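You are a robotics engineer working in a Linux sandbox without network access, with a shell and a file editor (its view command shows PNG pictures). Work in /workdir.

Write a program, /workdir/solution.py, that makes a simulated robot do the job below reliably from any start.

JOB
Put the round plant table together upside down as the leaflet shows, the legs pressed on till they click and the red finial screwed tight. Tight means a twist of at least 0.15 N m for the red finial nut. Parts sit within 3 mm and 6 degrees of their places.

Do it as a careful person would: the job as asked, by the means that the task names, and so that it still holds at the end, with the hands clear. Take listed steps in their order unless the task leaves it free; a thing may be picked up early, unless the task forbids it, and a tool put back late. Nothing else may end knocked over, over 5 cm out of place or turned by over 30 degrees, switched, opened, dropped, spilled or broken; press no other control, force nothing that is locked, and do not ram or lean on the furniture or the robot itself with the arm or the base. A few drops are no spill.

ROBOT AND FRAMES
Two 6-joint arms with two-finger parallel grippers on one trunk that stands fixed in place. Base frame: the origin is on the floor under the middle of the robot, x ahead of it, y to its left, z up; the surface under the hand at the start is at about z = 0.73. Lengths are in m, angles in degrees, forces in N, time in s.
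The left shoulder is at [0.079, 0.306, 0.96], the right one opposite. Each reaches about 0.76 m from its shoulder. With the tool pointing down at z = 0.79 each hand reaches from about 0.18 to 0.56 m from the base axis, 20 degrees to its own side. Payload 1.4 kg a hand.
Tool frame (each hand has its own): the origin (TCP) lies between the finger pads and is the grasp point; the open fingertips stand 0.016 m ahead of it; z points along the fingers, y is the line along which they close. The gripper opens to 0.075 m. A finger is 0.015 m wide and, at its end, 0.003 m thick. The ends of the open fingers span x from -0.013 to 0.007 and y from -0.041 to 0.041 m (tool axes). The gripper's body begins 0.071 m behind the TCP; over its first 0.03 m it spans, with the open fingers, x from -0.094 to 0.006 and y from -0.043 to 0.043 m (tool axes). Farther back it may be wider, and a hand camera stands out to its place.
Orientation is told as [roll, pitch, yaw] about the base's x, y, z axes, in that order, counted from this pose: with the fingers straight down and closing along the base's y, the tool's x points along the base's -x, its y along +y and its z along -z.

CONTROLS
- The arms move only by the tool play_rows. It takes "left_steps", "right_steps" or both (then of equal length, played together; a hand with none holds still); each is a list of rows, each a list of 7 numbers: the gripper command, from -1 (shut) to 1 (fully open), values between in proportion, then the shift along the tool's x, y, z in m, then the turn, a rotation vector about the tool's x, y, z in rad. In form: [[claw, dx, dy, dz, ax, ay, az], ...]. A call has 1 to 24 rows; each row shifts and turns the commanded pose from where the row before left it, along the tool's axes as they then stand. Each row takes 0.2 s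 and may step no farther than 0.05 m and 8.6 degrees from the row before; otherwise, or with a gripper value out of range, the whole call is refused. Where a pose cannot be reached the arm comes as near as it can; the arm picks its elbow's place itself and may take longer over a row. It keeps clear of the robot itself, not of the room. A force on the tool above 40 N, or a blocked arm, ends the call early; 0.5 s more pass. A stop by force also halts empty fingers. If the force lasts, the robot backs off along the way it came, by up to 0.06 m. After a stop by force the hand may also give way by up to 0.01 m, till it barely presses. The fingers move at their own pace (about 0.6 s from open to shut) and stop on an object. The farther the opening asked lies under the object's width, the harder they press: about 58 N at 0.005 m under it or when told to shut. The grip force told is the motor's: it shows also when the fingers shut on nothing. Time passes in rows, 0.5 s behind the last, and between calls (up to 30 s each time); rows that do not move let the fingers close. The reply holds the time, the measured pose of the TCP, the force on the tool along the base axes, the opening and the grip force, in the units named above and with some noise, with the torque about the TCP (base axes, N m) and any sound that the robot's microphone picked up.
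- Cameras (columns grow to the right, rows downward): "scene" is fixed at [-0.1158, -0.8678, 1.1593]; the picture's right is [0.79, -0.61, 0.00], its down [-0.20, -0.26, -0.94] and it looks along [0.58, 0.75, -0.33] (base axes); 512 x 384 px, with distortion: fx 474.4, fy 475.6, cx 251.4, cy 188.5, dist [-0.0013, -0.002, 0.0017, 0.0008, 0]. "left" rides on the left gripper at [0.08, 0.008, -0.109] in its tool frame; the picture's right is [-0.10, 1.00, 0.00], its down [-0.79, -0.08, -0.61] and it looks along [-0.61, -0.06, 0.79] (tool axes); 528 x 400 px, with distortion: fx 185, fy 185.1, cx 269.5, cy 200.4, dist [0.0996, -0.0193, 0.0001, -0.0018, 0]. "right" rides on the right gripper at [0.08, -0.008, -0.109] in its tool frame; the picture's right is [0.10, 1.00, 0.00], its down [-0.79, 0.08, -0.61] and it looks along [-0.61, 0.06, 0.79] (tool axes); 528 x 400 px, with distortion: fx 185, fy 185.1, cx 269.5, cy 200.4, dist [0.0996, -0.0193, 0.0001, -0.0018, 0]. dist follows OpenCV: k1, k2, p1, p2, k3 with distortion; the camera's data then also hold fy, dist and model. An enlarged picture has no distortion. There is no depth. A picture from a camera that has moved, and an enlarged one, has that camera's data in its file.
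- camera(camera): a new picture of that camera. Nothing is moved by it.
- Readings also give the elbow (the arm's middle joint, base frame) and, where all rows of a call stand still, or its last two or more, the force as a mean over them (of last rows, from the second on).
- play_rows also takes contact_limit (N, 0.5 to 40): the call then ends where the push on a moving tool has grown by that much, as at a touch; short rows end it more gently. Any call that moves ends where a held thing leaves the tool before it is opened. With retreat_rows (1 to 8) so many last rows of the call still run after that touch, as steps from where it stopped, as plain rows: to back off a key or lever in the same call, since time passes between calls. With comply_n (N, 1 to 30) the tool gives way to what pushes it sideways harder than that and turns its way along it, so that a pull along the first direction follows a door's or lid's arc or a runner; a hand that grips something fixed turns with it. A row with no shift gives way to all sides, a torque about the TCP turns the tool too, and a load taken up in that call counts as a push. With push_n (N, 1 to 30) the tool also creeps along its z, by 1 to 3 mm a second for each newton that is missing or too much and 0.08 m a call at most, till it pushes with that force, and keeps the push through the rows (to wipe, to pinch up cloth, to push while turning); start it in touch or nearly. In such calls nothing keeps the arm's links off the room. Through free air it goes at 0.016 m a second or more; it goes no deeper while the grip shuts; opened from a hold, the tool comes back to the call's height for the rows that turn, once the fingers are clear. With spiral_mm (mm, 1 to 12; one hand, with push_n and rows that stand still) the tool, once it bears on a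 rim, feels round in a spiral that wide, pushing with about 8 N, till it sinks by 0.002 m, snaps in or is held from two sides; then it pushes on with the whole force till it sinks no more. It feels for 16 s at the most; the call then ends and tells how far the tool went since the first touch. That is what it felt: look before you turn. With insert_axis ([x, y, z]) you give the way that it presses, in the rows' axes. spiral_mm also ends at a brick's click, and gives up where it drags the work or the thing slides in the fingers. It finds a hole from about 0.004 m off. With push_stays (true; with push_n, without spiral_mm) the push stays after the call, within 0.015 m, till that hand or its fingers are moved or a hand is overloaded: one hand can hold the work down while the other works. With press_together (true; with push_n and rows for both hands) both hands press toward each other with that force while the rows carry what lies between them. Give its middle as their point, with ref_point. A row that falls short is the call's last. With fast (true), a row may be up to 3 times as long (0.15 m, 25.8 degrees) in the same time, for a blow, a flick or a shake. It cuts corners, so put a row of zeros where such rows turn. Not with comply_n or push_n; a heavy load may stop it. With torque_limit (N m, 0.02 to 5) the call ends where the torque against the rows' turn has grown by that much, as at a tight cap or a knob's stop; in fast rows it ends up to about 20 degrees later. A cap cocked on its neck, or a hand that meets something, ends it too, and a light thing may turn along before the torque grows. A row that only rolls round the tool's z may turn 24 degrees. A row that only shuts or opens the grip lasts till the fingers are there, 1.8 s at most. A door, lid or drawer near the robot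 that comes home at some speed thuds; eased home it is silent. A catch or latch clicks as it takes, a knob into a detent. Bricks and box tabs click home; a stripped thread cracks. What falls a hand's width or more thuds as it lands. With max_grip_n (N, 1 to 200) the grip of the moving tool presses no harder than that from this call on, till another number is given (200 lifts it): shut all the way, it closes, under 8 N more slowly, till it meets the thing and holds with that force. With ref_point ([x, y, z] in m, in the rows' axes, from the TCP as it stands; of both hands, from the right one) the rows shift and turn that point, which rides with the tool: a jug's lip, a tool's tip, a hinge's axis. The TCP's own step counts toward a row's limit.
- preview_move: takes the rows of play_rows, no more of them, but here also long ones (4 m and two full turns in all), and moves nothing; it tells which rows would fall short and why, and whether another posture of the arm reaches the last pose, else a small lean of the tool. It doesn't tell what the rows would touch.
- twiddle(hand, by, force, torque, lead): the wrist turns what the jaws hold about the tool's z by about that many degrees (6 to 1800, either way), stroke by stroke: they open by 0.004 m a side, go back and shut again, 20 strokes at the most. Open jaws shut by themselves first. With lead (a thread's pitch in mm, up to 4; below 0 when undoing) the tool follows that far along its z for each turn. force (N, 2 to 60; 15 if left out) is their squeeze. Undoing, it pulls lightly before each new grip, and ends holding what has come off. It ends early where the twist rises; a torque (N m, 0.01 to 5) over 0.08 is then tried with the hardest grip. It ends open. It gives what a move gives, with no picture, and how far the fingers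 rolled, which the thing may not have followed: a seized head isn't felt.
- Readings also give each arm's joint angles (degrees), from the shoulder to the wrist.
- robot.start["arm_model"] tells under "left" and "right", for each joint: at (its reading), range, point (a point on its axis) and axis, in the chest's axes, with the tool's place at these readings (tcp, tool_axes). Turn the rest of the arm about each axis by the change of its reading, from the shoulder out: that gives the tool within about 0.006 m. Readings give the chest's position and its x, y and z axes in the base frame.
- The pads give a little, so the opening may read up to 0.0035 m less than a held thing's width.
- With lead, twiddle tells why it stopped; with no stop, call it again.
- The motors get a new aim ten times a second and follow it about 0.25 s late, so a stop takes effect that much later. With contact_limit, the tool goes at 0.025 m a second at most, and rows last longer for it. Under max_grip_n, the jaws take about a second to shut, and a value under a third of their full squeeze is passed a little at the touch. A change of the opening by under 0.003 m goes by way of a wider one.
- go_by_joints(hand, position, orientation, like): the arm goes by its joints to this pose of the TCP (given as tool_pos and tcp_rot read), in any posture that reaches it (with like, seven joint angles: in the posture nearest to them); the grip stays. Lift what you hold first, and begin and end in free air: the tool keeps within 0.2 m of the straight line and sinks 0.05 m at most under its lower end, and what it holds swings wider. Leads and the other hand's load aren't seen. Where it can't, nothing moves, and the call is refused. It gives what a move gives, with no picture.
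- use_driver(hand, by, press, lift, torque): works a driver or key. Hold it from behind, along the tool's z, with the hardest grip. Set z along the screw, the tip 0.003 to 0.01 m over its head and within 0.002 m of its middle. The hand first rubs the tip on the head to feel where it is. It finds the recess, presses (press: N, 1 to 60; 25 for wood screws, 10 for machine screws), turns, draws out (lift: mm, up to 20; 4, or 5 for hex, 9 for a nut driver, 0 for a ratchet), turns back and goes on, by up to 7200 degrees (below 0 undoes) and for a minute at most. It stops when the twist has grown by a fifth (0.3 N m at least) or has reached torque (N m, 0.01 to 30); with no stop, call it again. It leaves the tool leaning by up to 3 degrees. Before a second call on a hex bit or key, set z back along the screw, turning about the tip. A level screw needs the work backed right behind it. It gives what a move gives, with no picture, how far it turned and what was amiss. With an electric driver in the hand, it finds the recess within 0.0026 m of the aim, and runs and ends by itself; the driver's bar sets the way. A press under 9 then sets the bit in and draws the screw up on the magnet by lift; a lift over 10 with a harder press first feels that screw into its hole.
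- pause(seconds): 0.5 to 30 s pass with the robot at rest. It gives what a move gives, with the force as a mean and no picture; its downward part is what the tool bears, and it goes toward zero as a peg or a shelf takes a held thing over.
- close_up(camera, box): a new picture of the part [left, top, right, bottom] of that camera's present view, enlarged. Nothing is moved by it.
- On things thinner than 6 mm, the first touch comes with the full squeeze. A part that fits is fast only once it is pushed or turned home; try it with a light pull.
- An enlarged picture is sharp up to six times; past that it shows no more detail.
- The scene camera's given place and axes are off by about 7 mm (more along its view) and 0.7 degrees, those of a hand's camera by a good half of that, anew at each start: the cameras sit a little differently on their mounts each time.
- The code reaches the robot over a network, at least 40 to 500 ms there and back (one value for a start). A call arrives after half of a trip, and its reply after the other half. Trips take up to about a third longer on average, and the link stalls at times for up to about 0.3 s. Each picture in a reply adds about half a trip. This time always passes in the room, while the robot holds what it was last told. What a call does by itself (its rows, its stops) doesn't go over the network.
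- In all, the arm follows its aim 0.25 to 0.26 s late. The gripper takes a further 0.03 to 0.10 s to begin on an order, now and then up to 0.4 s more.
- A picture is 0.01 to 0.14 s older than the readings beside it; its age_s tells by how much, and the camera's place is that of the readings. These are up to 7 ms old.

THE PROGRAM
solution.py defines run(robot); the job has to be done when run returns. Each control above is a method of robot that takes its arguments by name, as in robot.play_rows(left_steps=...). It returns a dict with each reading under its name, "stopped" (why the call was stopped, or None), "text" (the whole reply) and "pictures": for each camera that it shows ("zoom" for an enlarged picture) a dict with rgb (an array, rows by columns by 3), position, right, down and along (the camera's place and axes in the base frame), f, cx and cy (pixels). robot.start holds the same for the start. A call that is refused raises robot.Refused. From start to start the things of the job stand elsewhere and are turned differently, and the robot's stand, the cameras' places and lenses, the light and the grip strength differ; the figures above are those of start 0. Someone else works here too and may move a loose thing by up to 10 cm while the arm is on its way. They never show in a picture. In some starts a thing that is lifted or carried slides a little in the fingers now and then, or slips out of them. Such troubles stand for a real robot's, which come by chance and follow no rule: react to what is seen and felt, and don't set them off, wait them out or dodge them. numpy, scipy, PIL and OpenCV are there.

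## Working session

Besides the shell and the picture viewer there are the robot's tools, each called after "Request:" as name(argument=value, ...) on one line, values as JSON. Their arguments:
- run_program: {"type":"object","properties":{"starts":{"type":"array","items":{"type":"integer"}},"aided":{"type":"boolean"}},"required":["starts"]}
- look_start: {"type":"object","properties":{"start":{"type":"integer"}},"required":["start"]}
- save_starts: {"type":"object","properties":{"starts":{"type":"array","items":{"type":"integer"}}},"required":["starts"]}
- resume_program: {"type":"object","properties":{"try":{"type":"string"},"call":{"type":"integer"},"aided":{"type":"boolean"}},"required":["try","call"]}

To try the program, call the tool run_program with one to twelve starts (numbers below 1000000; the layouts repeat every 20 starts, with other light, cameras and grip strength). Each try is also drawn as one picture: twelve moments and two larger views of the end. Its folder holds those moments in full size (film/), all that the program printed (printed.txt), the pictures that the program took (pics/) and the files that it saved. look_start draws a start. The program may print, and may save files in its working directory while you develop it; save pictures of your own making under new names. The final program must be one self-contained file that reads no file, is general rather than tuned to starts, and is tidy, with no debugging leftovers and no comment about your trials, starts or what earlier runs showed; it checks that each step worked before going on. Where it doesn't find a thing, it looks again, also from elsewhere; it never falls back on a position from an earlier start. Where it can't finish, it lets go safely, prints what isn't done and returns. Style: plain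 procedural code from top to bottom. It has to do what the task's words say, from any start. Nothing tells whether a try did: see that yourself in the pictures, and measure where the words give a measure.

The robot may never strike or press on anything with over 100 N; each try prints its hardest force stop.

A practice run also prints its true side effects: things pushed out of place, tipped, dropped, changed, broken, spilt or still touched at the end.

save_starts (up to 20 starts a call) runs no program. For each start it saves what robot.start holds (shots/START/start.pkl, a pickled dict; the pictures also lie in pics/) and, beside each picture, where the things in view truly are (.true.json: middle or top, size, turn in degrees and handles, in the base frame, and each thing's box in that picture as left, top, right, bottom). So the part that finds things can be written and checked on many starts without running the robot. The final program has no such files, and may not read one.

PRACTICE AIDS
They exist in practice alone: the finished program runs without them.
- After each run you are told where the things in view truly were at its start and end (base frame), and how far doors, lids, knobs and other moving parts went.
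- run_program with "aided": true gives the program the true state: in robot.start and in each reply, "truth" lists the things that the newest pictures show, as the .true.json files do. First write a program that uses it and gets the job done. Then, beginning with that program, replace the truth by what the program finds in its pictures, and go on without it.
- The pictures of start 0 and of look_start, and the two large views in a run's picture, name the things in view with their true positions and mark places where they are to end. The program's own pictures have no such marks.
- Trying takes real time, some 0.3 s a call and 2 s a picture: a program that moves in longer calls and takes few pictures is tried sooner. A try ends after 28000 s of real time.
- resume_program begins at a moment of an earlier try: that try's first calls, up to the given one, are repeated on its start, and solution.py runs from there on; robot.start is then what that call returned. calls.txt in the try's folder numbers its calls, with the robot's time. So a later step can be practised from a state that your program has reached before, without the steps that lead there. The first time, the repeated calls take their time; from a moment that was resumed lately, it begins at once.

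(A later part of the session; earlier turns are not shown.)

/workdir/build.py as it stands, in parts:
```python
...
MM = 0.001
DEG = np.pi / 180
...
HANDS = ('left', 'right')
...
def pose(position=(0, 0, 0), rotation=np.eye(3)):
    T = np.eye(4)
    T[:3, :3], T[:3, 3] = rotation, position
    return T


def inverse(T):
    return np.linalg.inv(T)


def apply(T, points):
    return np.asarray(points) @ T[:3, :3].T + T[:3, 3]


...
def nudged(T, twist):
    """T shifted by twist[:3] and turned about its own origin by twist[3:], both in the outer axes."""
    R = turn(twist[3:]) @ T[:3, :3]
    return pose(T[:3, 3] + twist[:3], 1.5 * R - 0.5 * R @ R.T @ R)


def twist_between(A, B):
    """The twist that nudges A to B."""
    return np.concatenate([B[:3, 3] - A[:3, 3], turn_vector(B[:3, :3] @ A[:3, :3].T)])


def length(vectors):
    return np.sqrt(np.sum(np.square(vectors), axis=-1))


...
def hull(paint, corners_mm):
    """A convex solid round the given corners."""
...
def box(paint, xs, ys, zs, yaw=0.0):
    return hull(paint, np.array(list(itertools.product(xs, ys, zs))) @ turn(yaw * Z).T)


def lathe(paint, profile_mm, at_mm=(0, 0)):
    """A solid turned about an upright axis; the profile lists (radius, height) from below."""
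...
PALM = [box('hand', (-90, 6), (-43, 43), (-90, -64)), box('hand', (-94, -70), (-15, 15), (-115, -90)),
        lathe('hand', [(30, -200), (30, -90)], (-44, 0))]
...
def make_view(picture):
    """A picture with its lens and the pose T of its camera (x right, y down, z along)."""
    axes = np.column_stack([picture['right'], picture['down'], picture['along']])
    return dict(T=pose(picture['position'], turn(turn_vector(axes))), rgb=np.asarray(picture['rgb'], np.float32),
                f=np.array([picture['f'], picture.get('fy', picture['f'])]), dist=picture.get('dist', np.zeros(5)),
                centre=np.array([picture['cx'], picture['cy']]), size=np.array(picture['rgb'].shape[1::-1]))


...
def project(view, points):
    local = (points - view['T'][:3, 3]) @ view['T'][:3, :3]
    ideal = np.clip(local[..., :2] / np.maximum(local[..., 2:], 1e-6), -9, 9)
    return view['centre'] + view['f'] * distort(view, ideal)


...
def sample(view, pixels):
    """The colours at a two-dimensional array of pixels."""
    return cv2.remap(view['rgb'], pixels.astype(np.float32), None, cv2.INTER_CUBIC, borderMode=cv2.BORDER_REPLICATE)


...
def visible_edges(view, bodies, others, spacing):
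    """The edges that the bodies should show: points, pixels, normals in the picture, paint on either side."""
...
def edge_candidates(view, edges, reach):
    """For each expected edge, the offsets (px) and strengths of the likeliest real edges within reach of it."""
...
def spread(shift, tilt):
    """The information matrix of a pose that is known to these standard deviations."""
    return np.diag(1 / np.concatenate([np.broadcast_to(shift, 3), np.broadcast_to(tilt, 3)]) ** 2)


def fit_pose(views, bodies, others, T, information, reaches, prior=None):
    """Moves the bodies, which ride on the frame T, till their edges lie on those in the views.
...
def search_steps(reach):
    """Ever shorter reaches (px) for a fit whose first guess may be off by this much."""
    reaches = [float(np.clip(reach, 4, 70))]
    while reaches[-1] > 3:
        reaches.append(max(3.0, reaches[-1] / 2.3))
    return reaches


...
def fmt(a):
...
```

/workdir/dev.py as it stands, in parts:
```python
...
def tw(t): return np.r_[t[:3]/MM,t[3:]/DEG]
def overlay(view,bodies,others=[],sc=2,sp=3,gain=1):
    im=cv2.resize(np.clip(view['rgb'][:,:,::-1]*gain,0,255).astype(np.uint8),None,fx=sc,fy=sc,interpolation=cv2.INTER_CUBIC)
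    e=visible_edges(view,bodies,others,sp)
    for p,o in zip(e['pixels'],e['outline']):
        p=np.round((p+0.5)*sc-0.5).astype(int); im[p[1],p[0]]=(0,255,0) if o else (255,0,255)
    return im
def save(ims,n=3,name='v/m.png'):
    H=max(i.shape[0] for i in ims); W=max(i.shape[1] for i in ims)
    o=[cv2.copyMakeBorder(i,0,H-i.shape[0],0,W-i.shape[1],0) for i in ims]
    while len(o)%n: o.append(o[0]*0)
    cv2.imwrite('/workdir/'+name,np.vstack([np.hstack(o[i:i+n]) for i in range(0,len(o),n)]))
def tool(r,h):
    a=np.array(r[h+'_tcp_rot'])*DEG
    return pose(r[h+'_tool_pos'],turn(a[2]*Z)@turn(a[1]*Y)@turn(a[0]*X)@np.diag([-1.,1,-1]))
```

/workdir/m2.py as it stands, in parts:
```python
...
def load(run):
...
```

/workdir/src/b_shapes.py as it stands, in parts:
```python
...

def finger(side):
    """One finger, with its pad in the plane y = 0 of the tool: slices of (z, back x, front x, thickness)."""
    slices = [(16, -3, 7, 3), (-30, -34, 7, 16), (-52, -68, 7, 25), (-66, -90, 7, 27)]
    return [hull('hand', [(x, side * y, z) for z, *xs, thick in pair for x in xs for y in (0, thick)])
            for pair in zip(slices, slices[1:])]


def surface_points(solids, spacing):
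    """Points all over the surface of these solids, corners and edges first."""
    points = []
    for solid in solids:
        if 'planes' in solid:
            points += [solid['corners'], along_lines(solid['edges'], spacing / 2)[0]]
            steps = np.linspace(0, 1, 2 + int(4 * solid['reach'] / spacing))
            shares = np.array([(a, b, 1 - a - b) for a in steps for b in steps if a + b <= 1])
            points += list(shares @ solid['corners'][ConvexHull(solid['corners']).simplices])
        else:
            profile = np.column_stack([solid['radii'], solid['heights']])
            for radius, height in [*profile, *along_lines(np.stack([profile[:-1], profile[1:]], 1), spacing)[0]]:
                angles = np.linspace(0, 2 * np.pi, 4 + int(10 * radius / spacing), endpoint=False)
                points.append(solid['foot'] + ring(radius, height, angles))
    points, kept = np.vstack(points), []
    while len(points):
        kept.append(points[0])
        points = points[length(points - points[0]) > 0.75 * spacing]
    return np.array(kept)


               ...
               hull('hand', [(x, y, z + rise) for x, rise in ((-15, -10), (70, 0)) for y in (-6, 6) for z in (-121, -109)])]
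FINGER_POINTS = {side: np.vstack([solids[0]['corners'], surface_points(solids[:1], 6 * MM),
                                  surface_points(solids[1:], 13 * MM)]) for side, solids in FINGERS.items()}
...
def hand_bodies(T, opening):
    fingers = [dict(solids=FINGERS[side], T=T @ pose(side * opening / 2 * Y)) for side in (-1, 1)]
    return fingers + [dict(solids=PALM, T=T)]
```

Request:
run_program(starts=[0])

```text
start 0: the program ran to its end; ended at 24 s after 21 calls; force stops 0; side effects: none; picture: runs/007_start0/film.png
truly, at the start (base frame, m): walnut apron rail middle [0.58, -0.478, 0.751], turned 172.0 degrees; walnut bun foot middle [0.243, -0.015, 0.744], turned 17.0 degrees; walnut apron rail middle [0.548, -0.317, 0.754], turned 30.0 degrees; walnut bun foot middle [0.46, 0.361, 0.74], turned 6.0 degrees; walnut apron rail middle [0.443, -0.358, 0.754], turned 175.0 degrees; walnut bun foot middle [0.423, 0.18, 0.749], turned 14.0 degrees; walnut apron rail middle [0.578, -0.417, 0.751], turned 21.0 degrees; walnut bun foot middle [0.594, 0.216, 0.74], turned 19.0 degrees; stretcher with the stud middle [0.37, -0.355, 0.756], turned -90.0 degrees; stretcher with the middle hole middle [0.305, -0.355, 0.753], turned -90.0 degrees; turned table leg middle [0.49, 0.265, 0.817], turned -90.0 degrees; turned table leg middle [0.49, 0.203, 0.817], turned -90.0 degrees; turned table leg middle [0.49, 0.141, 0.817], turned -90.0 degrees; turned table leg middle [0.49, 0.079, 0.817], turned -90.0 degrees; red finial nut middle [0.259, 0.264, 0.748], turned -81.0 degrees; round plant table top middle [0.405, -0.09, 0.755], turned -90.0 degrees
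truly, at the end (base frame, m): walnut apron rail middle [0.58, -0.478, 0.751], turned 172.0 degrees; walnut bun foot middle [0.243, -0.015, 0.744], turned 17.0 degrees; walnut apron rail middle [0.548, -0.317, 0.754], turned 30.0 degrees; walnut bun foot middle [0.46, 0.361, 0.74], turned 6.0 degrees; walnut apron rail middle [0.443, -0.358, 0.754], turned 175.0 degrees; walnut bun foot middle [0.423, 0.18, 0.749], turned 14.0 degrees; walnut apron rail middle [0.578, -0.417, 0.751], turned 21.0 degrees; walnut bun foot middle [0.594, 0.216, 0.74], turned 19.0 degrees; stretcher with the stud middle [0.37, -0.355, 0.756], turned -90.0 degrees; stretcher with the middle hole middle [0.305, -0.355, 0.753], turned -90.0 degrees; turned table leg middle [0.49, 0.265, 0.817], turned -90.0 degrees; turned table leg middle [0.49, 0.203, 0.817], turned -90.0 degrees; turned table leg middle [0.49, 0.141, 0.817], turned -90.0 degrees; turned table leg middle [0.49, 0.079, 0.817], turned -90.0 degrees; red finial nut middle [0.259, 0.264, 0.748], turned -81.0 degrees; yellow cloth middle [0.56, 0.429, 0.746], its own corners [[0.547, 0.525, 0.731], [0.475, 0.428, 0.731], [0.547, 0.339, 0.738], [0.656, 0.505, 0.732]], 30% lying open
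0 0s locate left [13.1 3.0 13.3|1.42 -2.14 0.83] 0.817 189
0 0s locate right [5.4 -5.0 8.9|-1.17 -3.11 0.24] 0.814 439
0 0s locate left [16.0 7.7 22.5|1.23 -0.08 0.56] 0.706 170
0 0s locate right [0.1 -3.4 9.0|-1.16 -3.08 0.25] 0.815 440
1 2s side [-15 39.9 -3.06 69.3 -20.4 35.2]
4 6s locate right [0.7 8.0 -2.5|-0.17 -0.03 0.29] 0.626 102
9 10s locate right [-0.1 0.0 -0.2|0.10 -0.01 -0.05] 0.618 130
11 10s front [-7.08 39.9 1.98 67.6 -18 -46.2]
14 17s locate right [-1.6 -3.5 0.6|0.53 0.04 -0.22] 0.757 165
19 22s locate right [-0.3 -0.2 -0.3|0.08 0.11 0.02] 0.773 200
calls 21 pics 12 real 32 cpu 1
```

```bash
cd /workdir && cat > t4.py <<'E'
from dev import *
D=pickle.load(open('runs/007_start0/hand.pkl','rb'))
def rect(view,T,ax,off,lo,hi,zlo,zhi,s):
    us=np.arange(lo,hi,1/s);zs=np.arange(zlo,zhi,1/s)
    P=np.zeros((len(zs),len(us),3));P[...,ax]=us;P[...,2]=zs[:,None];P[...,1-ax]=off
    im=sample(view,project(view,apply(T,P*MM)))
    im=(255*(im.clip(0,255)/255)**0.6)[:,:,::-1].astype(np.uint8).copy()
    for u in range(lo,hi,10):
        for z in range(zlo,zhi,10): cv2.circle(im,(int((u-lo)*s),int((z-zlo)*s)),1,(0,255,0) if u and z else (0,0,255),-1)
        if u%20==0: cv2.putText(im,str(u),(int((u-lo)*s)-10,10),0,0.35,(0,255,255))
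    for z in range(zlo,zhi,20): cv2.putText(im,str(z),(0,int((z-zlo)*s)+4),0,0.35,(0,255,255))
    return im
n,o,T,a,b=D[1];n2,o2,T2,a2,b2=D[2];n3,o3,T3,a3,b3=D[3]
save([rect(a,T,0,0,-100,30,-90,30,4.5),rect(a2,T2,1,0,-70,70,-90,30,4.5),rect(a3,T3,1,0,-70,70,-90,30,4.5),rect(b,T,0,0,-120,130,-220,30,2.2),rect(b2,T2,1,0,-120,130,-220,30,2.2),rect(D[0][4],D[0][2],0,0,-120,130,-220,30,2.2)])
E
python3 t4.py
```

```text
(no output)
```

View /workdir/v/m.png

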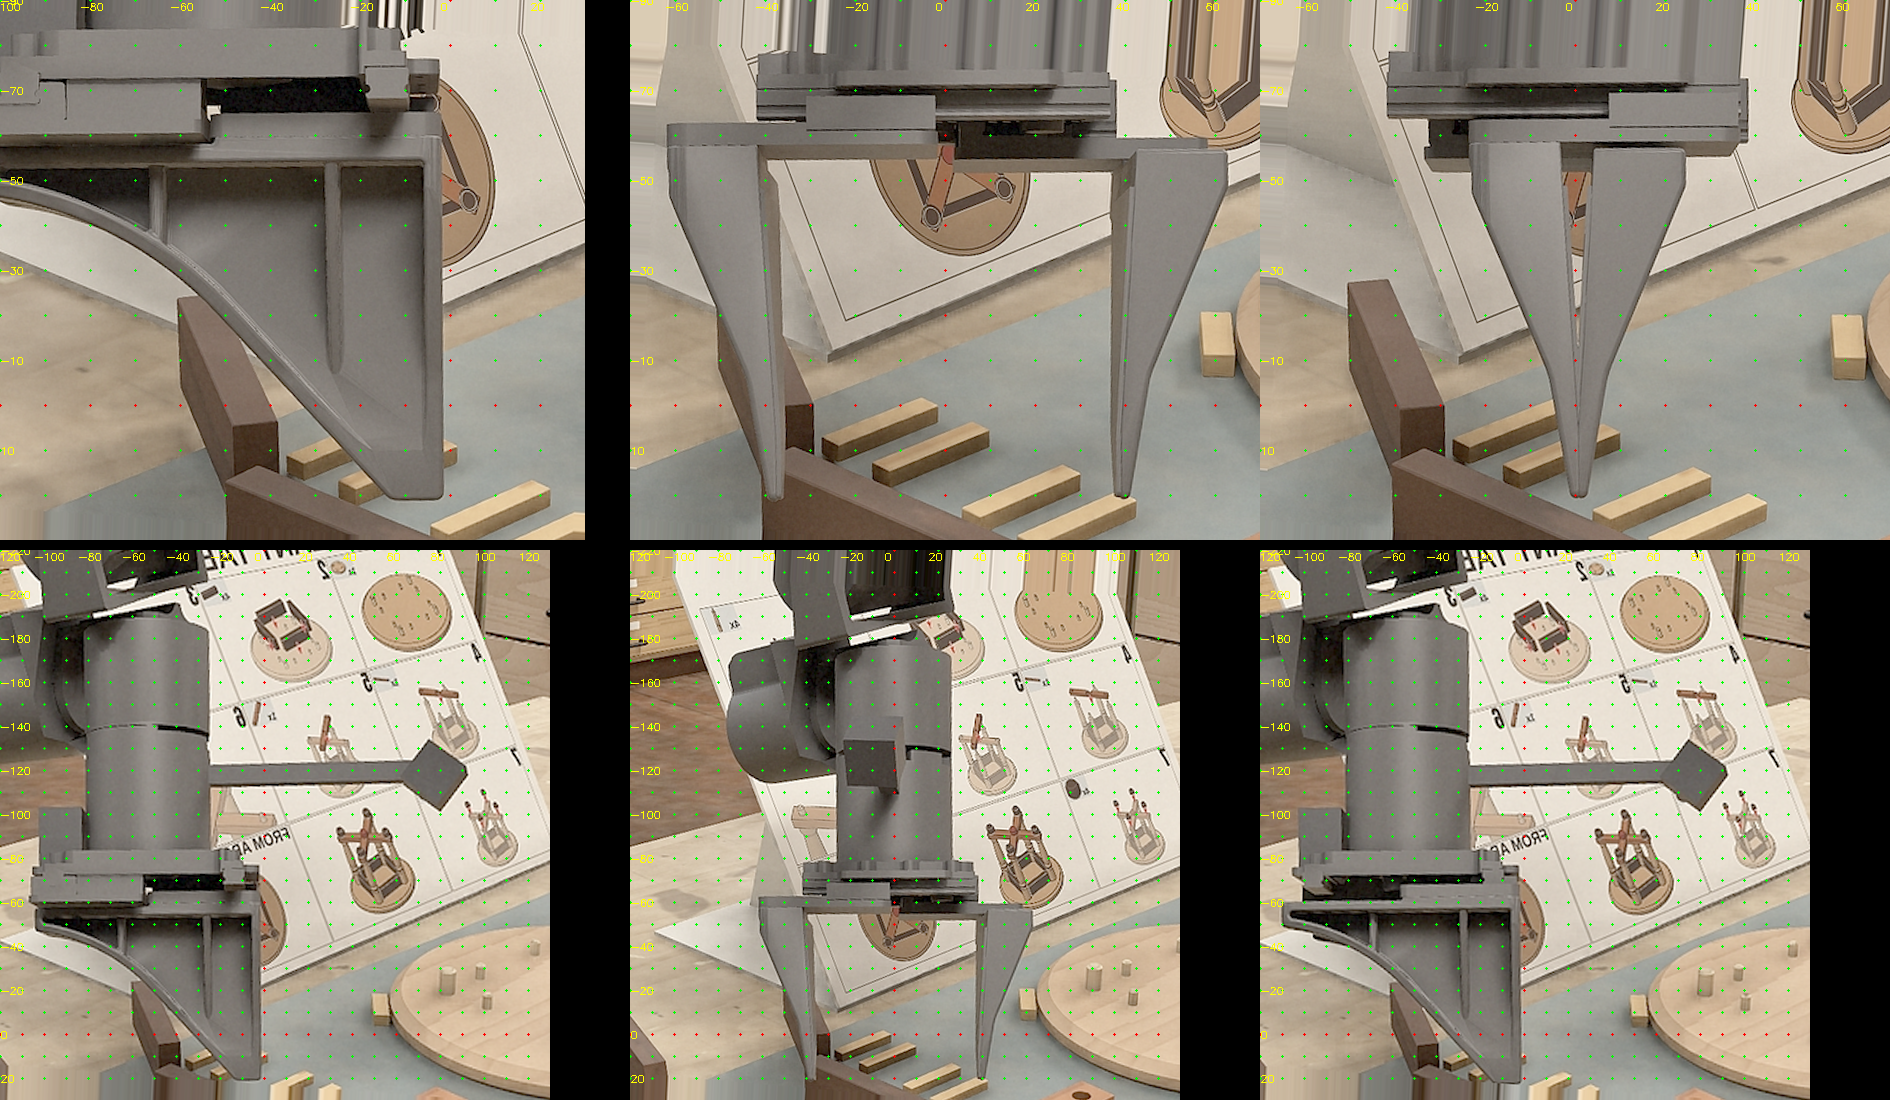

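```bash
cd /workdir && python3 - <<'E'
import re
s=open('src/b_shapes.py').read()
a=s.index('def finger(side)'); b=s.index('def surface_points')
s=s[:a]+'''def finger(side):
    """One finger, with its pad in the plane y = 0 of the tool, from slices of (z, back x, inner y, outer y)."""
    slices = [(16, -6, 0, 1.8), (-10, -26.5, 0.3, 6.4), (-40, -55, 2, 18.5), (-52.5, -92, 3, 23.5), (-68, -92, 3, 23.5)]
    return [hull('hand', [(x, side * y, z) for z, back, *ys in pair for x in (back, 6.5) for y in ys])
            for pair in zip(slices, slices[1:])]


'''+s[b:]
a=s.index('PALM = '); b=s.index('FINGER_POINTS =')
s=s[:a]+'''PALM = [box('hand', (-93, 6), (-42, 42), (-88, -62)), box('hand', (-92, -70), (-15, 15), (-108, -88)),
        lathe('hand', [(29, -198), (29, -88)], (-44, 0))]
CAMERA_BOOM = [lathe('hand', [(11, -139), (19, -125), (19, -119), (11, -105)], (85, 0)),
               box('hand', (-15, 70), (-6, 6), (-128, -117))]
'''+s[b:]
open('src/b_shapes.py','w').write(s)
E
cat > t5.py <<'E'
from dev import *
st,L=pickle.load(open('runs/006_start0/log.pkl','rb'))
def load(f):
    p=json.load(open(f+'.json'));p['rgb']=cv2.imread(f+'.png')[:,:,::-1];return make_view(p)
def fitf(v,T,o):
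    b=hand_bodies(T,o)
    tips=[dict(x,solids=x['solids'][:2]) for x in b[:2]]
    f=fit_pose([v],tips,[],T,spread(4*MM,0.4*DEG),search_steps(0.09*v['f'][0]))
    return f
ims=[]
for h,fs in (('left',(3,5,8)),('right',(11,13,16))):
    for k,o in zip(fs,(.075,.03,0)):
        v=load('runs/006_start0/pics/%03d_zoom'%k);T=tool(st,h)
        f=fitf(v,T,o);print(fmt(twist_between(np.eye(4),inverse(T)@f['T'])),f['share'],f['count'])
        ims.append(overlay(v,hand_bodies(f['T'],o),sc=2,gain=1.5)[150:650,200:850])
save(ims)
print([ (r['left_opening'],r['right_opening']) for n,k,r,t in L[:14] if n=='play_rows'])
for h in HANDS:
    E=[]
    for s in range(20):
        st=pickle.load(open(f'shots/{s}/start.pkl','rb'));T=tool(st,h)
        f=fitf(make_view(st['pictures'][h]),T,0.075);E.append([*tw(twist_between(np.eye(4),inverse(T)@f['T'])),f['share']])
    print(np.mean(E,0),np.std(E,0),np.min(E,0),np.max(E,0))
E
python3 t5.py
```

```text
[-1.4 -2.8 0.3|0.82 -0.70 0.13] 0.5073564731798357 127.8538312413186
[-0.8 -2.0 -0.0|0.18 -0.95 0.11] 0.5087473112828848 135.32678480124736
[-0.2 -1.9 -1.0|-0.30 -0.33 -0.13] 0.5552766171341841 138.26387766641184
[-7.7 1.3 3.6|-0.20 0.40 -0.09] 0.62576661286681 148.93245386230078
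[-4.6 0.7 -2.2|-0.18 -0.25 0.04] 0.6710682438978375 173.13560692564207
[-1.1 0.4 -9.0|0.24 -0.56 0.26] 0.5547582460341891 143.68238572285497
[(0.075, 0.075), (0.0295, 0.075), (0.0, 0.075), (0.0, 0.075), (0.0, 0.0306), (0.0, 0.0)]
[-0.17 -0.04 -0.32 -0.04 -0.05  0.07  0.72] [3.01 2.47 3.37 0.24 0.32 0.13 0.03] [-6.65 -3.98 -8.1  -0.48 -0.7  -0.29  0.68] [4.5  6.35 4.13 0.49 0.39 0.27 0.79]
[ 0.39 -0.23 -0.3  -0.    0.01  0.01  0.67] [3.64 1.91 2.26 0.35 0.33 0.21 0.06] [-7.11 -3.94 -4.44 -0.88 -0.69 -0.54  0.54] [8.45 3.05 4.06 0.5  0.48 0.31 0.8 ]
```

View /workdir/v/m.png

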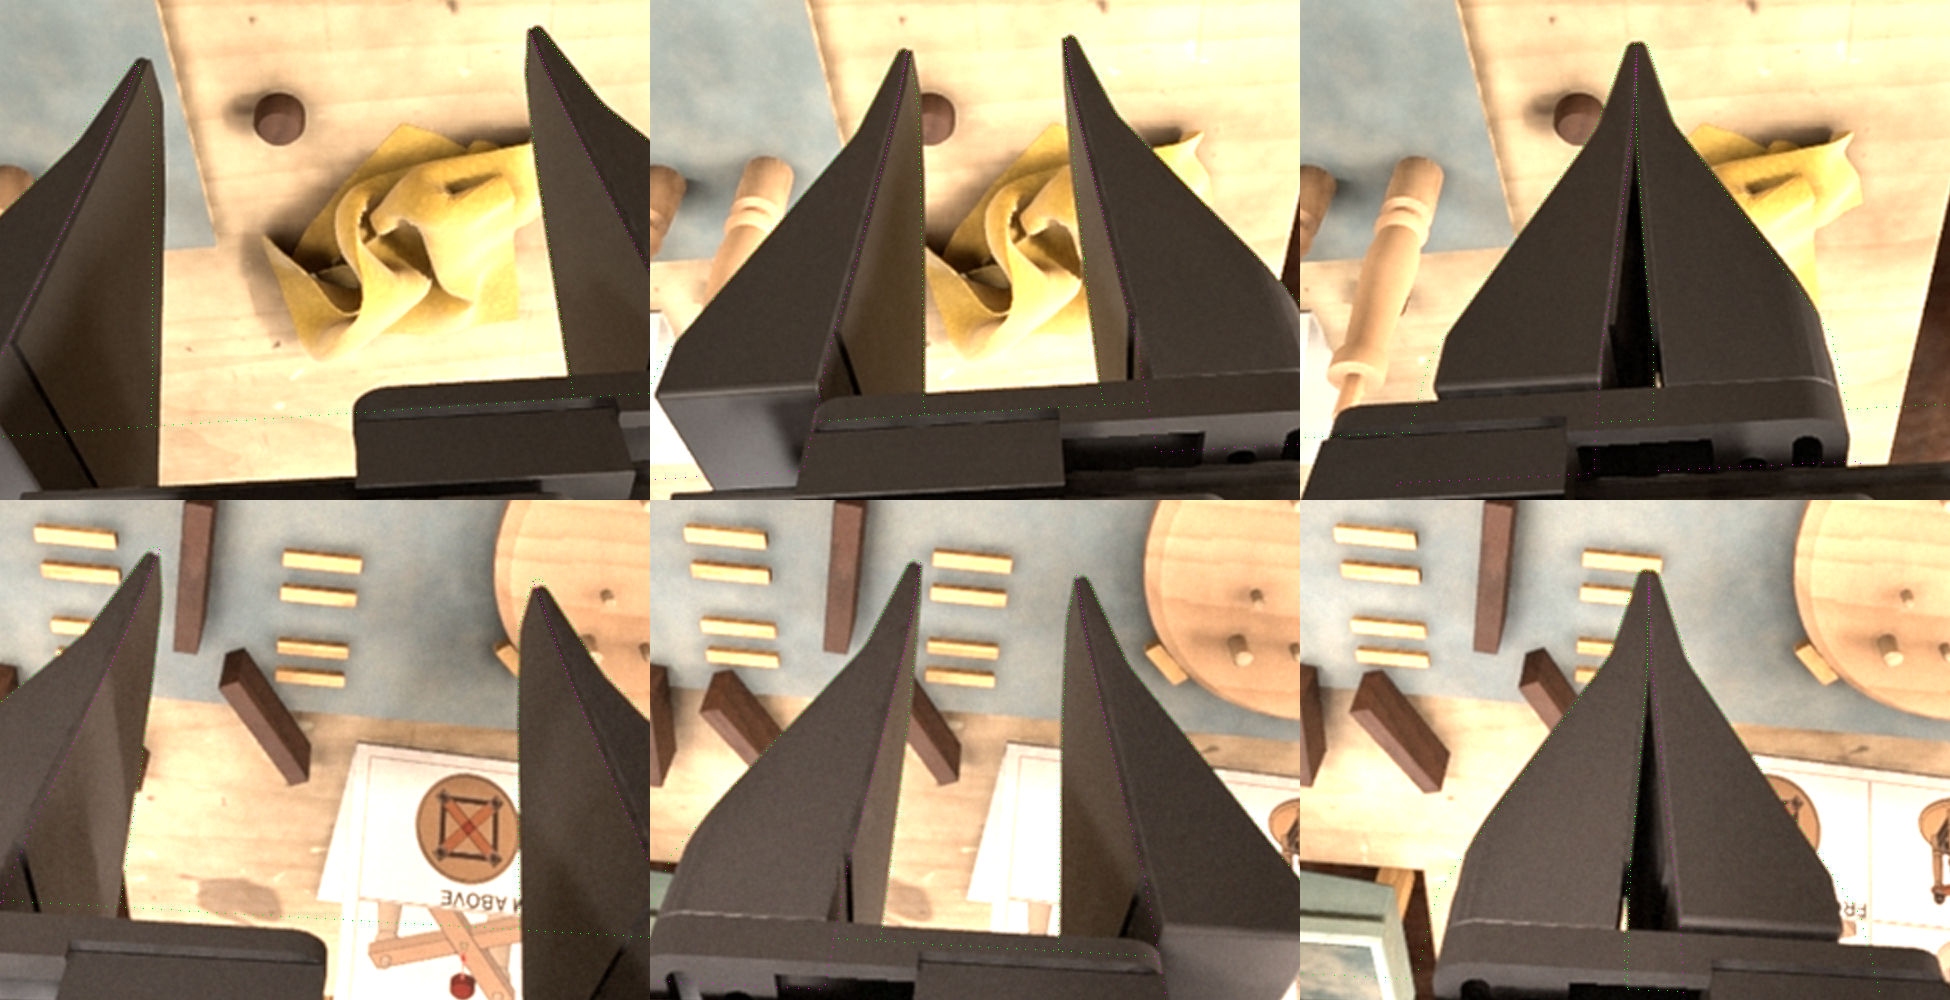

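```bash
cd /workdir && cat > t6.py <<'E'
from dev import *
from scipy.optimize import least_squares
st,L=pickle.load(open('runs/006_start0/log.pkl','rb'))
def load(f):
    p=json.load(open(f+'.json'));p['rgb']=cv2.imread(f+'.png')[:,:,::-1];return make_view(p)
def slices(p):
    inner=lambda z:p[0]+p[1]*(16-z)/76
    return [(15.5,p[2],inner(15.5),p[3]),(p[4],p[5],inner(p[4]),p[6]),(-40,p[7],inner(-40),p[8])]
def lines(p,o):
    S=slices(p);out=[]
    for sd in (-1,1):
        C=np.array([[(x,sd*(y+o*500),z) for x in (b,6.5) for y in ys] for z,b,*ys in S])
        out+=[(C[i,j],C[i+1,j]) for i in (0,1) for j in range(4)]+[(C[0,0],C[0,2]),(C[0,2],C[0,3])]
    return np.array(out)*MM
def bodies(p,T,o):
    S=slices(p)
    return [dict(T=T@pose(sd*o/2*Y),solids=[hull('hand',[(x,sd*y,z) for z,b,*ys in pr for x in (b,6.5) for y in ys]) for pr in zip(S,S[1:])]) for sd in (-1,1)]
p0=np.array([-.3,3.7,-6,1.8,-10,-26.5,6.4,-55,18.5]);x=np.r_[p0,-1,-2,0,0,0,0,-7,1,3,0,0,0];x0=np.r_[p0,np.zeros(12)]
sig=np.r_[1,1,1,.5,2,1.5,.7,2,1,[4,4,4,.4,.4,.4]*2]
V=[(i,load('runs/006_start0/pics/%03d_zoom'%k),o) for i,fs in enumerate((((3,.075),(5,.0295),(8,0)),((11,.075),(13,.0306),(16,0)))) for k,o in fs]
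def TT(x,i): return tool(st,HANDS[i])@nudged(np.eye(4),x[9+6*i:15+6*i]*np.repeat([MM,DEG],3))
for it in range(5):
    M=[]
    for i,v,o in V:
        e=visible_edges(v,bodies(x,TT(x,i),o),[dict(solids=PALM,T=TT(x,i))],1.5);off,s=edge_candidates(v,e,3)
        pts=e['pixels']+off[:,:1]*e['normals'];c=sample(v,np.stack([pts+2*e['normals'],pts-2*e['normals']],1)).mean(2)
        M.append(pts[(s[:,0]>.9)&e['outline']&(abs(c[:,0]-c[:,1])>60)])
    def res(x):
        r=[(x-x0)/sig]
        for (i,v,o),m in zip(V,M):
            l=project(v,apply(TT(x,i),lines(x,o)));d=l[:,1]-l[:,0];t=(((m[:,None]-l[:,0])*d).sum(2)/(d*d).sum(1)).clip(0,1)
            r.append(length(m[:,None]-l[:,0]-t[...,None]*d).min(1)/0.5)
        return np.concatenate(r)
    x=least_squares(res,x,loss='soft_l1').x;print(x,np.median(res(x)[21:])*.5)
print(np.array(slices(x)))
save([overlay(v,bodies(x,TT(x,i),o),sc=2,gain=1.5)[150:600,200:850] for i,v,o in V])
E
python3 t6.py
```

```text
[ -0.56   3.79  -8.     1.7   -9.67 -30.56   6.29 -55.4   18.89  -1.41  -2.02   1.56   0.2    0.3    0.38  -6.65   0.99   0.54  -0.25   0.58  -0.23] 0.399870161486697
[ -0.77   4.44  -7.62   1.68 -10.13 -32.29   6.36 -57.86  18.91  -1.65  -2.05   2.26   0.25   0.32   0.4   -6.28   0.9   -0.47  -0.36   0.56  -0.41] 0.4669387592781747
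[ -0.78   4.72  -7.47   1.71 -10.23 -32.85   6.35 -58.89  18.76  -1.68  -2.04   2.39   0.28   0.13   0.45  -6.31   0.9   -0.37  -0.37   0.38  -0.41] 0.43190450232584165
[ -0.82   4.8   -7.32   1.71 -10.13 -32.76   6.34 -58.98  18.79  -1.67  -2.05   2.33   0.25   0.16   0.44  -6.29   0.9   -0.44  -0.37   0.41  -0.41] 0.4377665871888823
[ -0.82   4.8   -7.27   1.71 -10.16 -32.78   6.34 -58.93  18.79  -1.67  -2.04   2.34   0.26   0.15   0.45  -6.3    0.9   -0.41  -0.38   0.4   -0.42] 0.42771579853520647
[[ 15.5   -7.27  -0.78   1.71]
 [-10.16 -32.78   0.83   6.34]
 [-40.   -58.93   2.72  18.79]]
```

```bash
cd /workdir && python3 - <<'E'
s=open('t6.py').read()
a=s.index('def slices'); b=s.index('V=[')
s=s[:a]+'''def slices(p):
    return np.array([[(p[2],p[0],15.5),(p[2],p[3],15.5),(6.5,p[0],15.5),(6.5,p[3],15.5)],
      [(-26.5,p[5],p[4]),(-26.5,p[6],p[4]),(6.5,p[1],p[4]),(6.5,p[6],p[4])],
      [(-55,p[7],-40),(-55,p[8],-40),(6.5,p[21],-40),(6.5,p[8],-40)]])
def lines(p,o):
    S=slices(p);out=[]
    for sd in (-1,1):
        C=(S+[0,o*500,0])*[1,sd,1]
        out+=[(C[i,j],C[i+1,j]) for i in (0,1) for j in range(4)]+[(C[0,0],C[0,2]),(C[0,2],C[0,3])]
    return np.array(out)*MM
def bodies(p,T,o):
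    S=slices(p)
    return [dict(T=T@pose(sd*o/2*Y),solids=[hull('hand',np.vstack(pr)*[1,sd,1]) for pr in zip(S,S[1:])]) for sd in (-1,1)]
p0=np.array([-.3,.8,-6,1.8,-10,0,6.4,1,18.5]);x=np.r_[p0,-1.6,-2,2,0,0,0,-6,1,0,0,0,0,2.7];x0=np.r_[p0,np.zeros(12),2.7]
sig=np.r_[1,1,1,.5,2,1.5,.7,2,1,[4,4,4,.4,.4,.4]*2,1]
'''+s[b:]
open('t6.py','w').write(s)
E
python3 t6.py
```

```text
[-0.83 -1.24 -6.42  1.87 -7.74  0.17  5.8   2.   18.92 -2.   -2.04  2.89  0.07  0.46  0.28 -6.56  0.93 -0.07 -0.34  0.66 -0.32  2.29] 0.5317332163045257
[-0.98 -1.34 -5.93  1.82 -7.84  0.06  5.9   2.08 19.16 -1.94 -2.07  2.6   0.04  0.69  0.27 -6.42  0.91 -0.49 -0.34  0.96 -0.31 -0.04] 0.49495466996975157
[-1.11 -1.3  -5.77  1.78 -8.15 -0.07  5.98  1.97 19.31 -1.78 -2.04  2.2   0.03  0.8   0.27 -6.27  0.91 -0.86 -0.33  1.1  -0.36 -2.13] 0.49209290786440507
[-1.12 -1.29 -5.47  1.75 -7.36  0.07  5.88  2.37 19.73 -1.84 -2.04  2.22 -0.03  1.4   0.26 -6.36  0.93 -0.78 -0.34  1.69 -0.32 -2.1 ] 0.47374251175992577
[-1.23 -1.31 -5.41  1.76 -7.07  0.09  5.86  2.3  19.97 -1.75 -2.02  1.88 -0.03  1.66  0.28 -6.26  0.92 -1.13 -0.33  1.97 -0.32 -2.09] 0.48515565507677316
[[[ -5.41  -1.23  15.5 ]
  [ -5.41   1.76  15.5 ]
  [  6.5   -1.23  15.5 ]
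  [  6.5    1.76  15.5 ]]

 [[-26.5    0.09  -7.07]
  [-26.5    5.86  -7.07]
  [  6.5   -1.31  -7.07]
  [  6.5    5.86  -7.07]]

 [[-55.     2.3  -40.  ]
  [-55.    19.97 -40.  ]
  [  6.5   -2.09 -40.  ]
  [  6.5   19.97 -40.  ]]]
```

View /workdir/v/m.png

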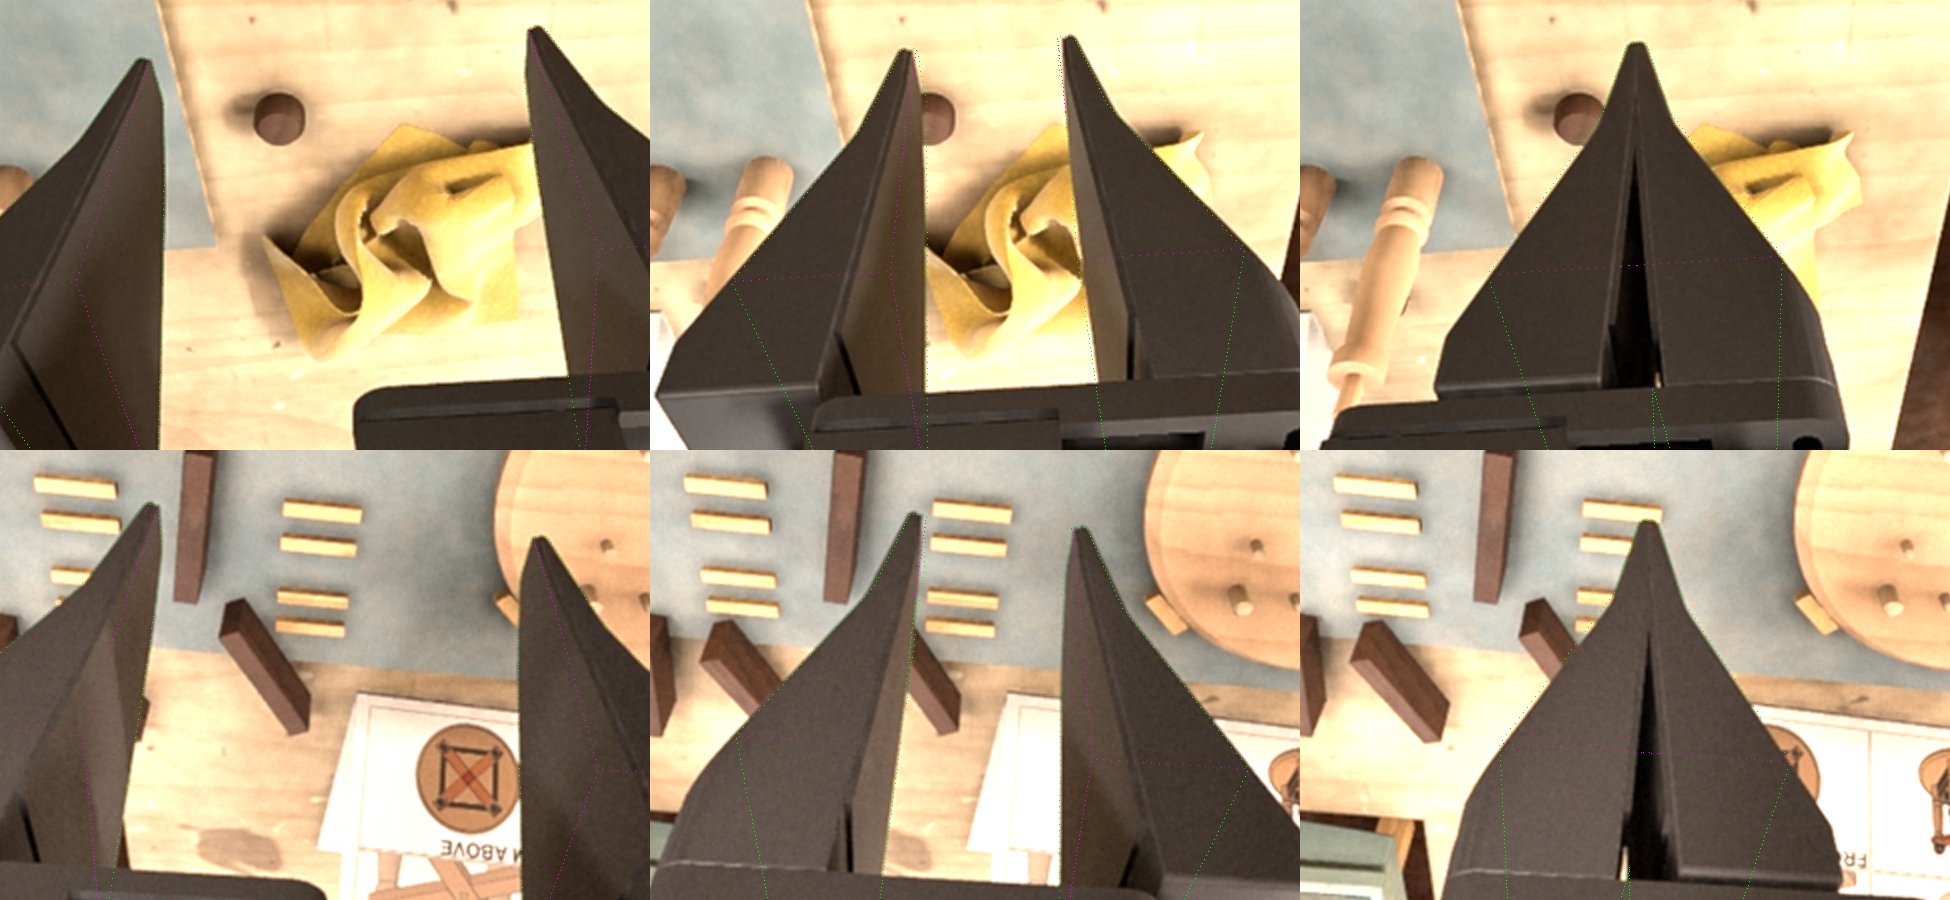

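```bash
cd /workdir && python3 - <<'E'
s=open('t6.py').read()
a=s.index('def slices'); b=s.index('V=[')
s=s[:a]+'''def slices(p):
    return np.array([[(x,y,z) for x in (b,6.5) for y in ys] for z,b,*ys in [(15.5,p[2],p[0],p[3]),(p[4],p[5],p[1],p[6]),(-40,-55,p[7],p[8])]])
def op(p,o): return {.075:p[21],.0295:p[22],.0306:p[23],0:p[24]}[o]*MM
def lines(p,o):
    S=slices(p);out=[];o=op(p,o)
    for sd in (-1,1):
        C=(S+[0,o*500,0])*[1,sd,1]
        out+=[(C[i,j],C[i+1,j]) for i in (0,1) for j in range(4)]+[(C[0,0],C[0,2]),(C[0,2],C[0,3])]
    return np.array(out)*MM
def bodies(p,T,o):
    S=slices(p);o=op(p,o)
    return [dict(T=T@pose(sd*o/2*Y),solids=[hull('hand',np.vstack(pr)*[1,sd,1]) for pr in zip(S,S[1:])]) for sd in (-1,1)]
p0=np.array([0,.8,-6,1.8,-10,-26.5,6.4,2.3,18.5]);x=np.r_[p0,-1.6,-2,2,0,0,0,-6,1,0,0,0,0,75,30,30,0];x0=np.r_[p0,np.zeros(12),75,30,30,0]
sig=np.r_[.2,.2,.3,.2,1,.3,.3,.2,.3,[4,4,4,.2,.2,.2]*2,.01,1,1,1]
'''+s[b:]
open('t6.py','w').write(s)
E
python3 t6.py | head -5
```

```text
[ -1.34  -0.58  -5.93   1.27 -10.46 -27.59   5.98   1.43  18.33  -1.06  -1.93   1.29   0.17  -0.02   0.26  -5.53   0.82  -1.56  -0.23   0.25  -0.19  75.    31.09  32.05   0.5 ] 0.13626754040894862
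[ -1.92  -1.2   -6.13   0.63 -10.09 -27.2    5.27   0.92  17.77   0.14  -1.78  -0.7    0.16  -0.04   0.26  -4.26   0.7   -3.51  -0.27   0.23  -0.23  75.    31.82  32.78   1.72] 0.13858310781482502
[ -2.45  -1.72  -5.93   0.07  -9.72 -26.8    4.64   0.43  17.3    1.23  -1.64  -2.56   0.16  -0.04   0.26  -3.09   0.58  -5.34  -0.28   0.25  -0.23  75.    32.46  33.4    2.8 ] 0.13896838402435158
[ -2.93  -2.19  -5.81  -0.44  -9.4  -26.48   4.07  -0.02  16.86   2.22  -1.52  -4.23   0.17  -0.06   0.27  -2.04   0.47  -6.97  -0.28   0.23  -0.24  75.    33.03  33.96   3.78] 0.13970107764533723
[ -3.4   -2.66  -5.69  -0.96  -9.08 -26.11   3.52  -0.46  16.46   3.2   -1.39  -5.89   0.17  -0.03   0.27  -1.     0.37  -8.61  -0.27   0.26  -0.24  75.    33.6   34.52   4.75] 0.13797089048951758
```

```bash
cd /workdir && sed -i 's/75,30,30,0\]/75,29.5,30.6,-2]/g; s/\.01,1,1,1\]/.01,.01,.01,1]/; s/sig=np.r_\[.2,.2,.3,.2,1,.3,.3,.2,.3/sig=np.r_[1,1,.3,1,1,.3,1,1,1/' t6.py && python3 t6.py | head -5
```

```text
[ -0.19   0.69  -6.15   2.58 -10.92 -28.63   7.47   2.61  19.82  -3.49  -2.24   5.17   0.12   0.4    0.25  -8.13   1.09   2.27  -0.21   0.75  -0.18  74.99  29.53  30.6   -2.07] 0.1588723299431162
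[ -0.22   0.69  -6.35   2.59 -10.73 -28.74   7.49   2.68  19.99  -3.52  -2.23   5.09   0.09   0.59   0.27  -8.18   1.1    2.23  -0.24   0.92  -0.22  74.99  29.54  30.6   -2.12] 0.17243952525634326
[ -0.25   0.68  -6.38   2.57 -10.6  -28.66   7.48   2.7   20.09  -3.46  -2.23   4.94   0.08   0.74   0.27  -8.11   1.09   2.06  -0.23   1.07  -0.22  74.98  29.55  30.6   -2.1 ] 0.17907864814824875
[ -0.29   0.66  -6.38   2.54 -10.48 -28.59   7.45   2.68  20.16  -3.36  -2.21   4.7    0.07   0.84   0.28  -8.     1.08   1.84  -0.22   1.17  -0.22  74.94  29.56  30.6   -2.06] 0.1827696195265542
[ -0.32   0.63  -6.38   2.5  -10.43 -28.52   7.4    2.65  20.13  -3.21  -2.19   4.46   0.07   0.84   0.27  -7.83   1.06   1.56  -0.22   1.17  -0.23  74.85  29.56  30.6   -1.99] 0.1864829735825466
```

```bash
cd /workdir && python3 - <<'E'
s=open('src/b_shapes.py').read()
a=s.index('    slices = [(16'); b=s.index('    return [hull(\'hand\', [(x, side')
s=s[:a]+'''    slices = [(15.5, -6.2, -0.2, 2.6), (-10.9, -28.6, 0.7, 7.5), (-40, -55, 2.6, 19.8), (-52, -92, 3.4, 24.8),
              (-68, -92, 3.4, 24.8)]
'''+s[b:]
open('src/b_shapes.py','w').write(s)
E
sed -i 's/(.075,.03,0)/(.075,.03,-.002)/' t5.py; python3 t5.py
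```

```text
[-2.6 -2.6 1.2|0.47 -0.60 0.18] 0.5315041752971705 134.47055635018415
[-2.5 -2.2 0.8|0.02 -1.02 -0.05] 0.5475603339745087 142.91324716734675
[0.6 -1.7 -1.7|0.02 0.13 -0.19] 0.6095518559774644 143.8542380106816
[-7.1 1.6 -2.5|-0.56 -0.74 -0.05] 0.5377930900809893 133.37268634008535
[-6.4 0.8 -1.1|-0.07 0.01 -0.05] 0.6532992578119842 167.89790925767994
[-5.3 0.8 -2.2|0.08 0.35 -0.01] 0.5954229199364209 135.75642574550398
[(0.075, 0.075), (0.0295, 0.075), (0.0, 0.075), (0.0, 0.075), (0.0, 0.0306), (0.0, 0.0)]
[-1.03 -0.1   0.15 -0.08  0.22  0.07  0.72] [3.02 2.47 3.07 0.22 0.32 0.14 0.04] [-7.42 -4.01 -7.52 -0.48 -0.38 -0.23  0.65] [3.76 6.31 4.62 0.42 0.69 0.45 0.81]
[-0.24 -0.28 -1.18  0.15  0.09  0.02  0.68] [3.71 1.99 2.47 0.24 0.46 0.16 0.05] [-7.42 -3.99 -5.93 -0.28 -0.72 -0.33  0.61] [8.44 3.17 3.36 0.64 0.68 0.31 0.76]
```

```bash
cd /workdir && python3 - <<'E'
s=open('t5.py').read()
s=s.replace("f=fit_pose([v],tips,[],T,","tips=b[:2]\n    f=fit_pose([v],tips,[],T,")
s=s.replace("sc=2,gain=1.5)[150:650,200:850]","sc=3,gain=1.5)[200:700,330:1200]").replace('save(ims)','save(ims[::3]+ims[1::3],2)')
s=s.replace("def fitf(v,T,o):","def fitf(v,T,o):\n    v=dict(v,size=np.array([v['size'][0],int(project(v,apply(T,[.0065,0,-.042]))[1])]))")
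open('t5.py','w').write(s)
E
python3 t5.py
```

```text
[-3.7 -2.1 5.5|0.15 0.16 0.40] 0.9207955282747723 108.65387233642313
[-4.6 -2.4 6.8|0.16 0.22 0.35] 0.9084877988121096 108.11004805864104
[-0.8 -1.9 0.5|0.14 0.20 -0.07] 0.9240718941858382 78.54611100579625
[-8.3 1.3 2.4|-0.15 0.34 0.02] 0.9003816945026857 92.73931453377662
[-6.7 0.9 -0.1|-0.10 0.27 0.08] 0.8963241326194739 93.21770979242528
[-5.0 0.7 -2.5|-0.05 0.41 0.19] 0.9233684499206167 65.55915994436378
[(0.075, 0.075), (0.0295, 0.075), (0.0, 0.075), (0.0, 0.075), (0.0, 0.0306), (0.0, 0.0)]
[-0.74 -0.12 -1.32 -0.03  0.03  0.08  0.92] [3.09 2.53 3.77 0.17 0.12 0.15 0.01] [-7.83 -4.13 -8.69 -0.48 -0.17 -0.26  0.89] [4.07 6.65 5.11 0.26 0.23 0.34 0.92]
[-0.22 -0.29 -1.39  0.08  0.07 -0.06  0.91] [3.79 2.02 3.36 0.18 0.11 0.19 0.03] [-8.12 -4.05 -7.14 -0.39 -0.12 -0.44  0.81] [8.55 3.13 5.14 0.41 0.38 0.27 0.92]
```

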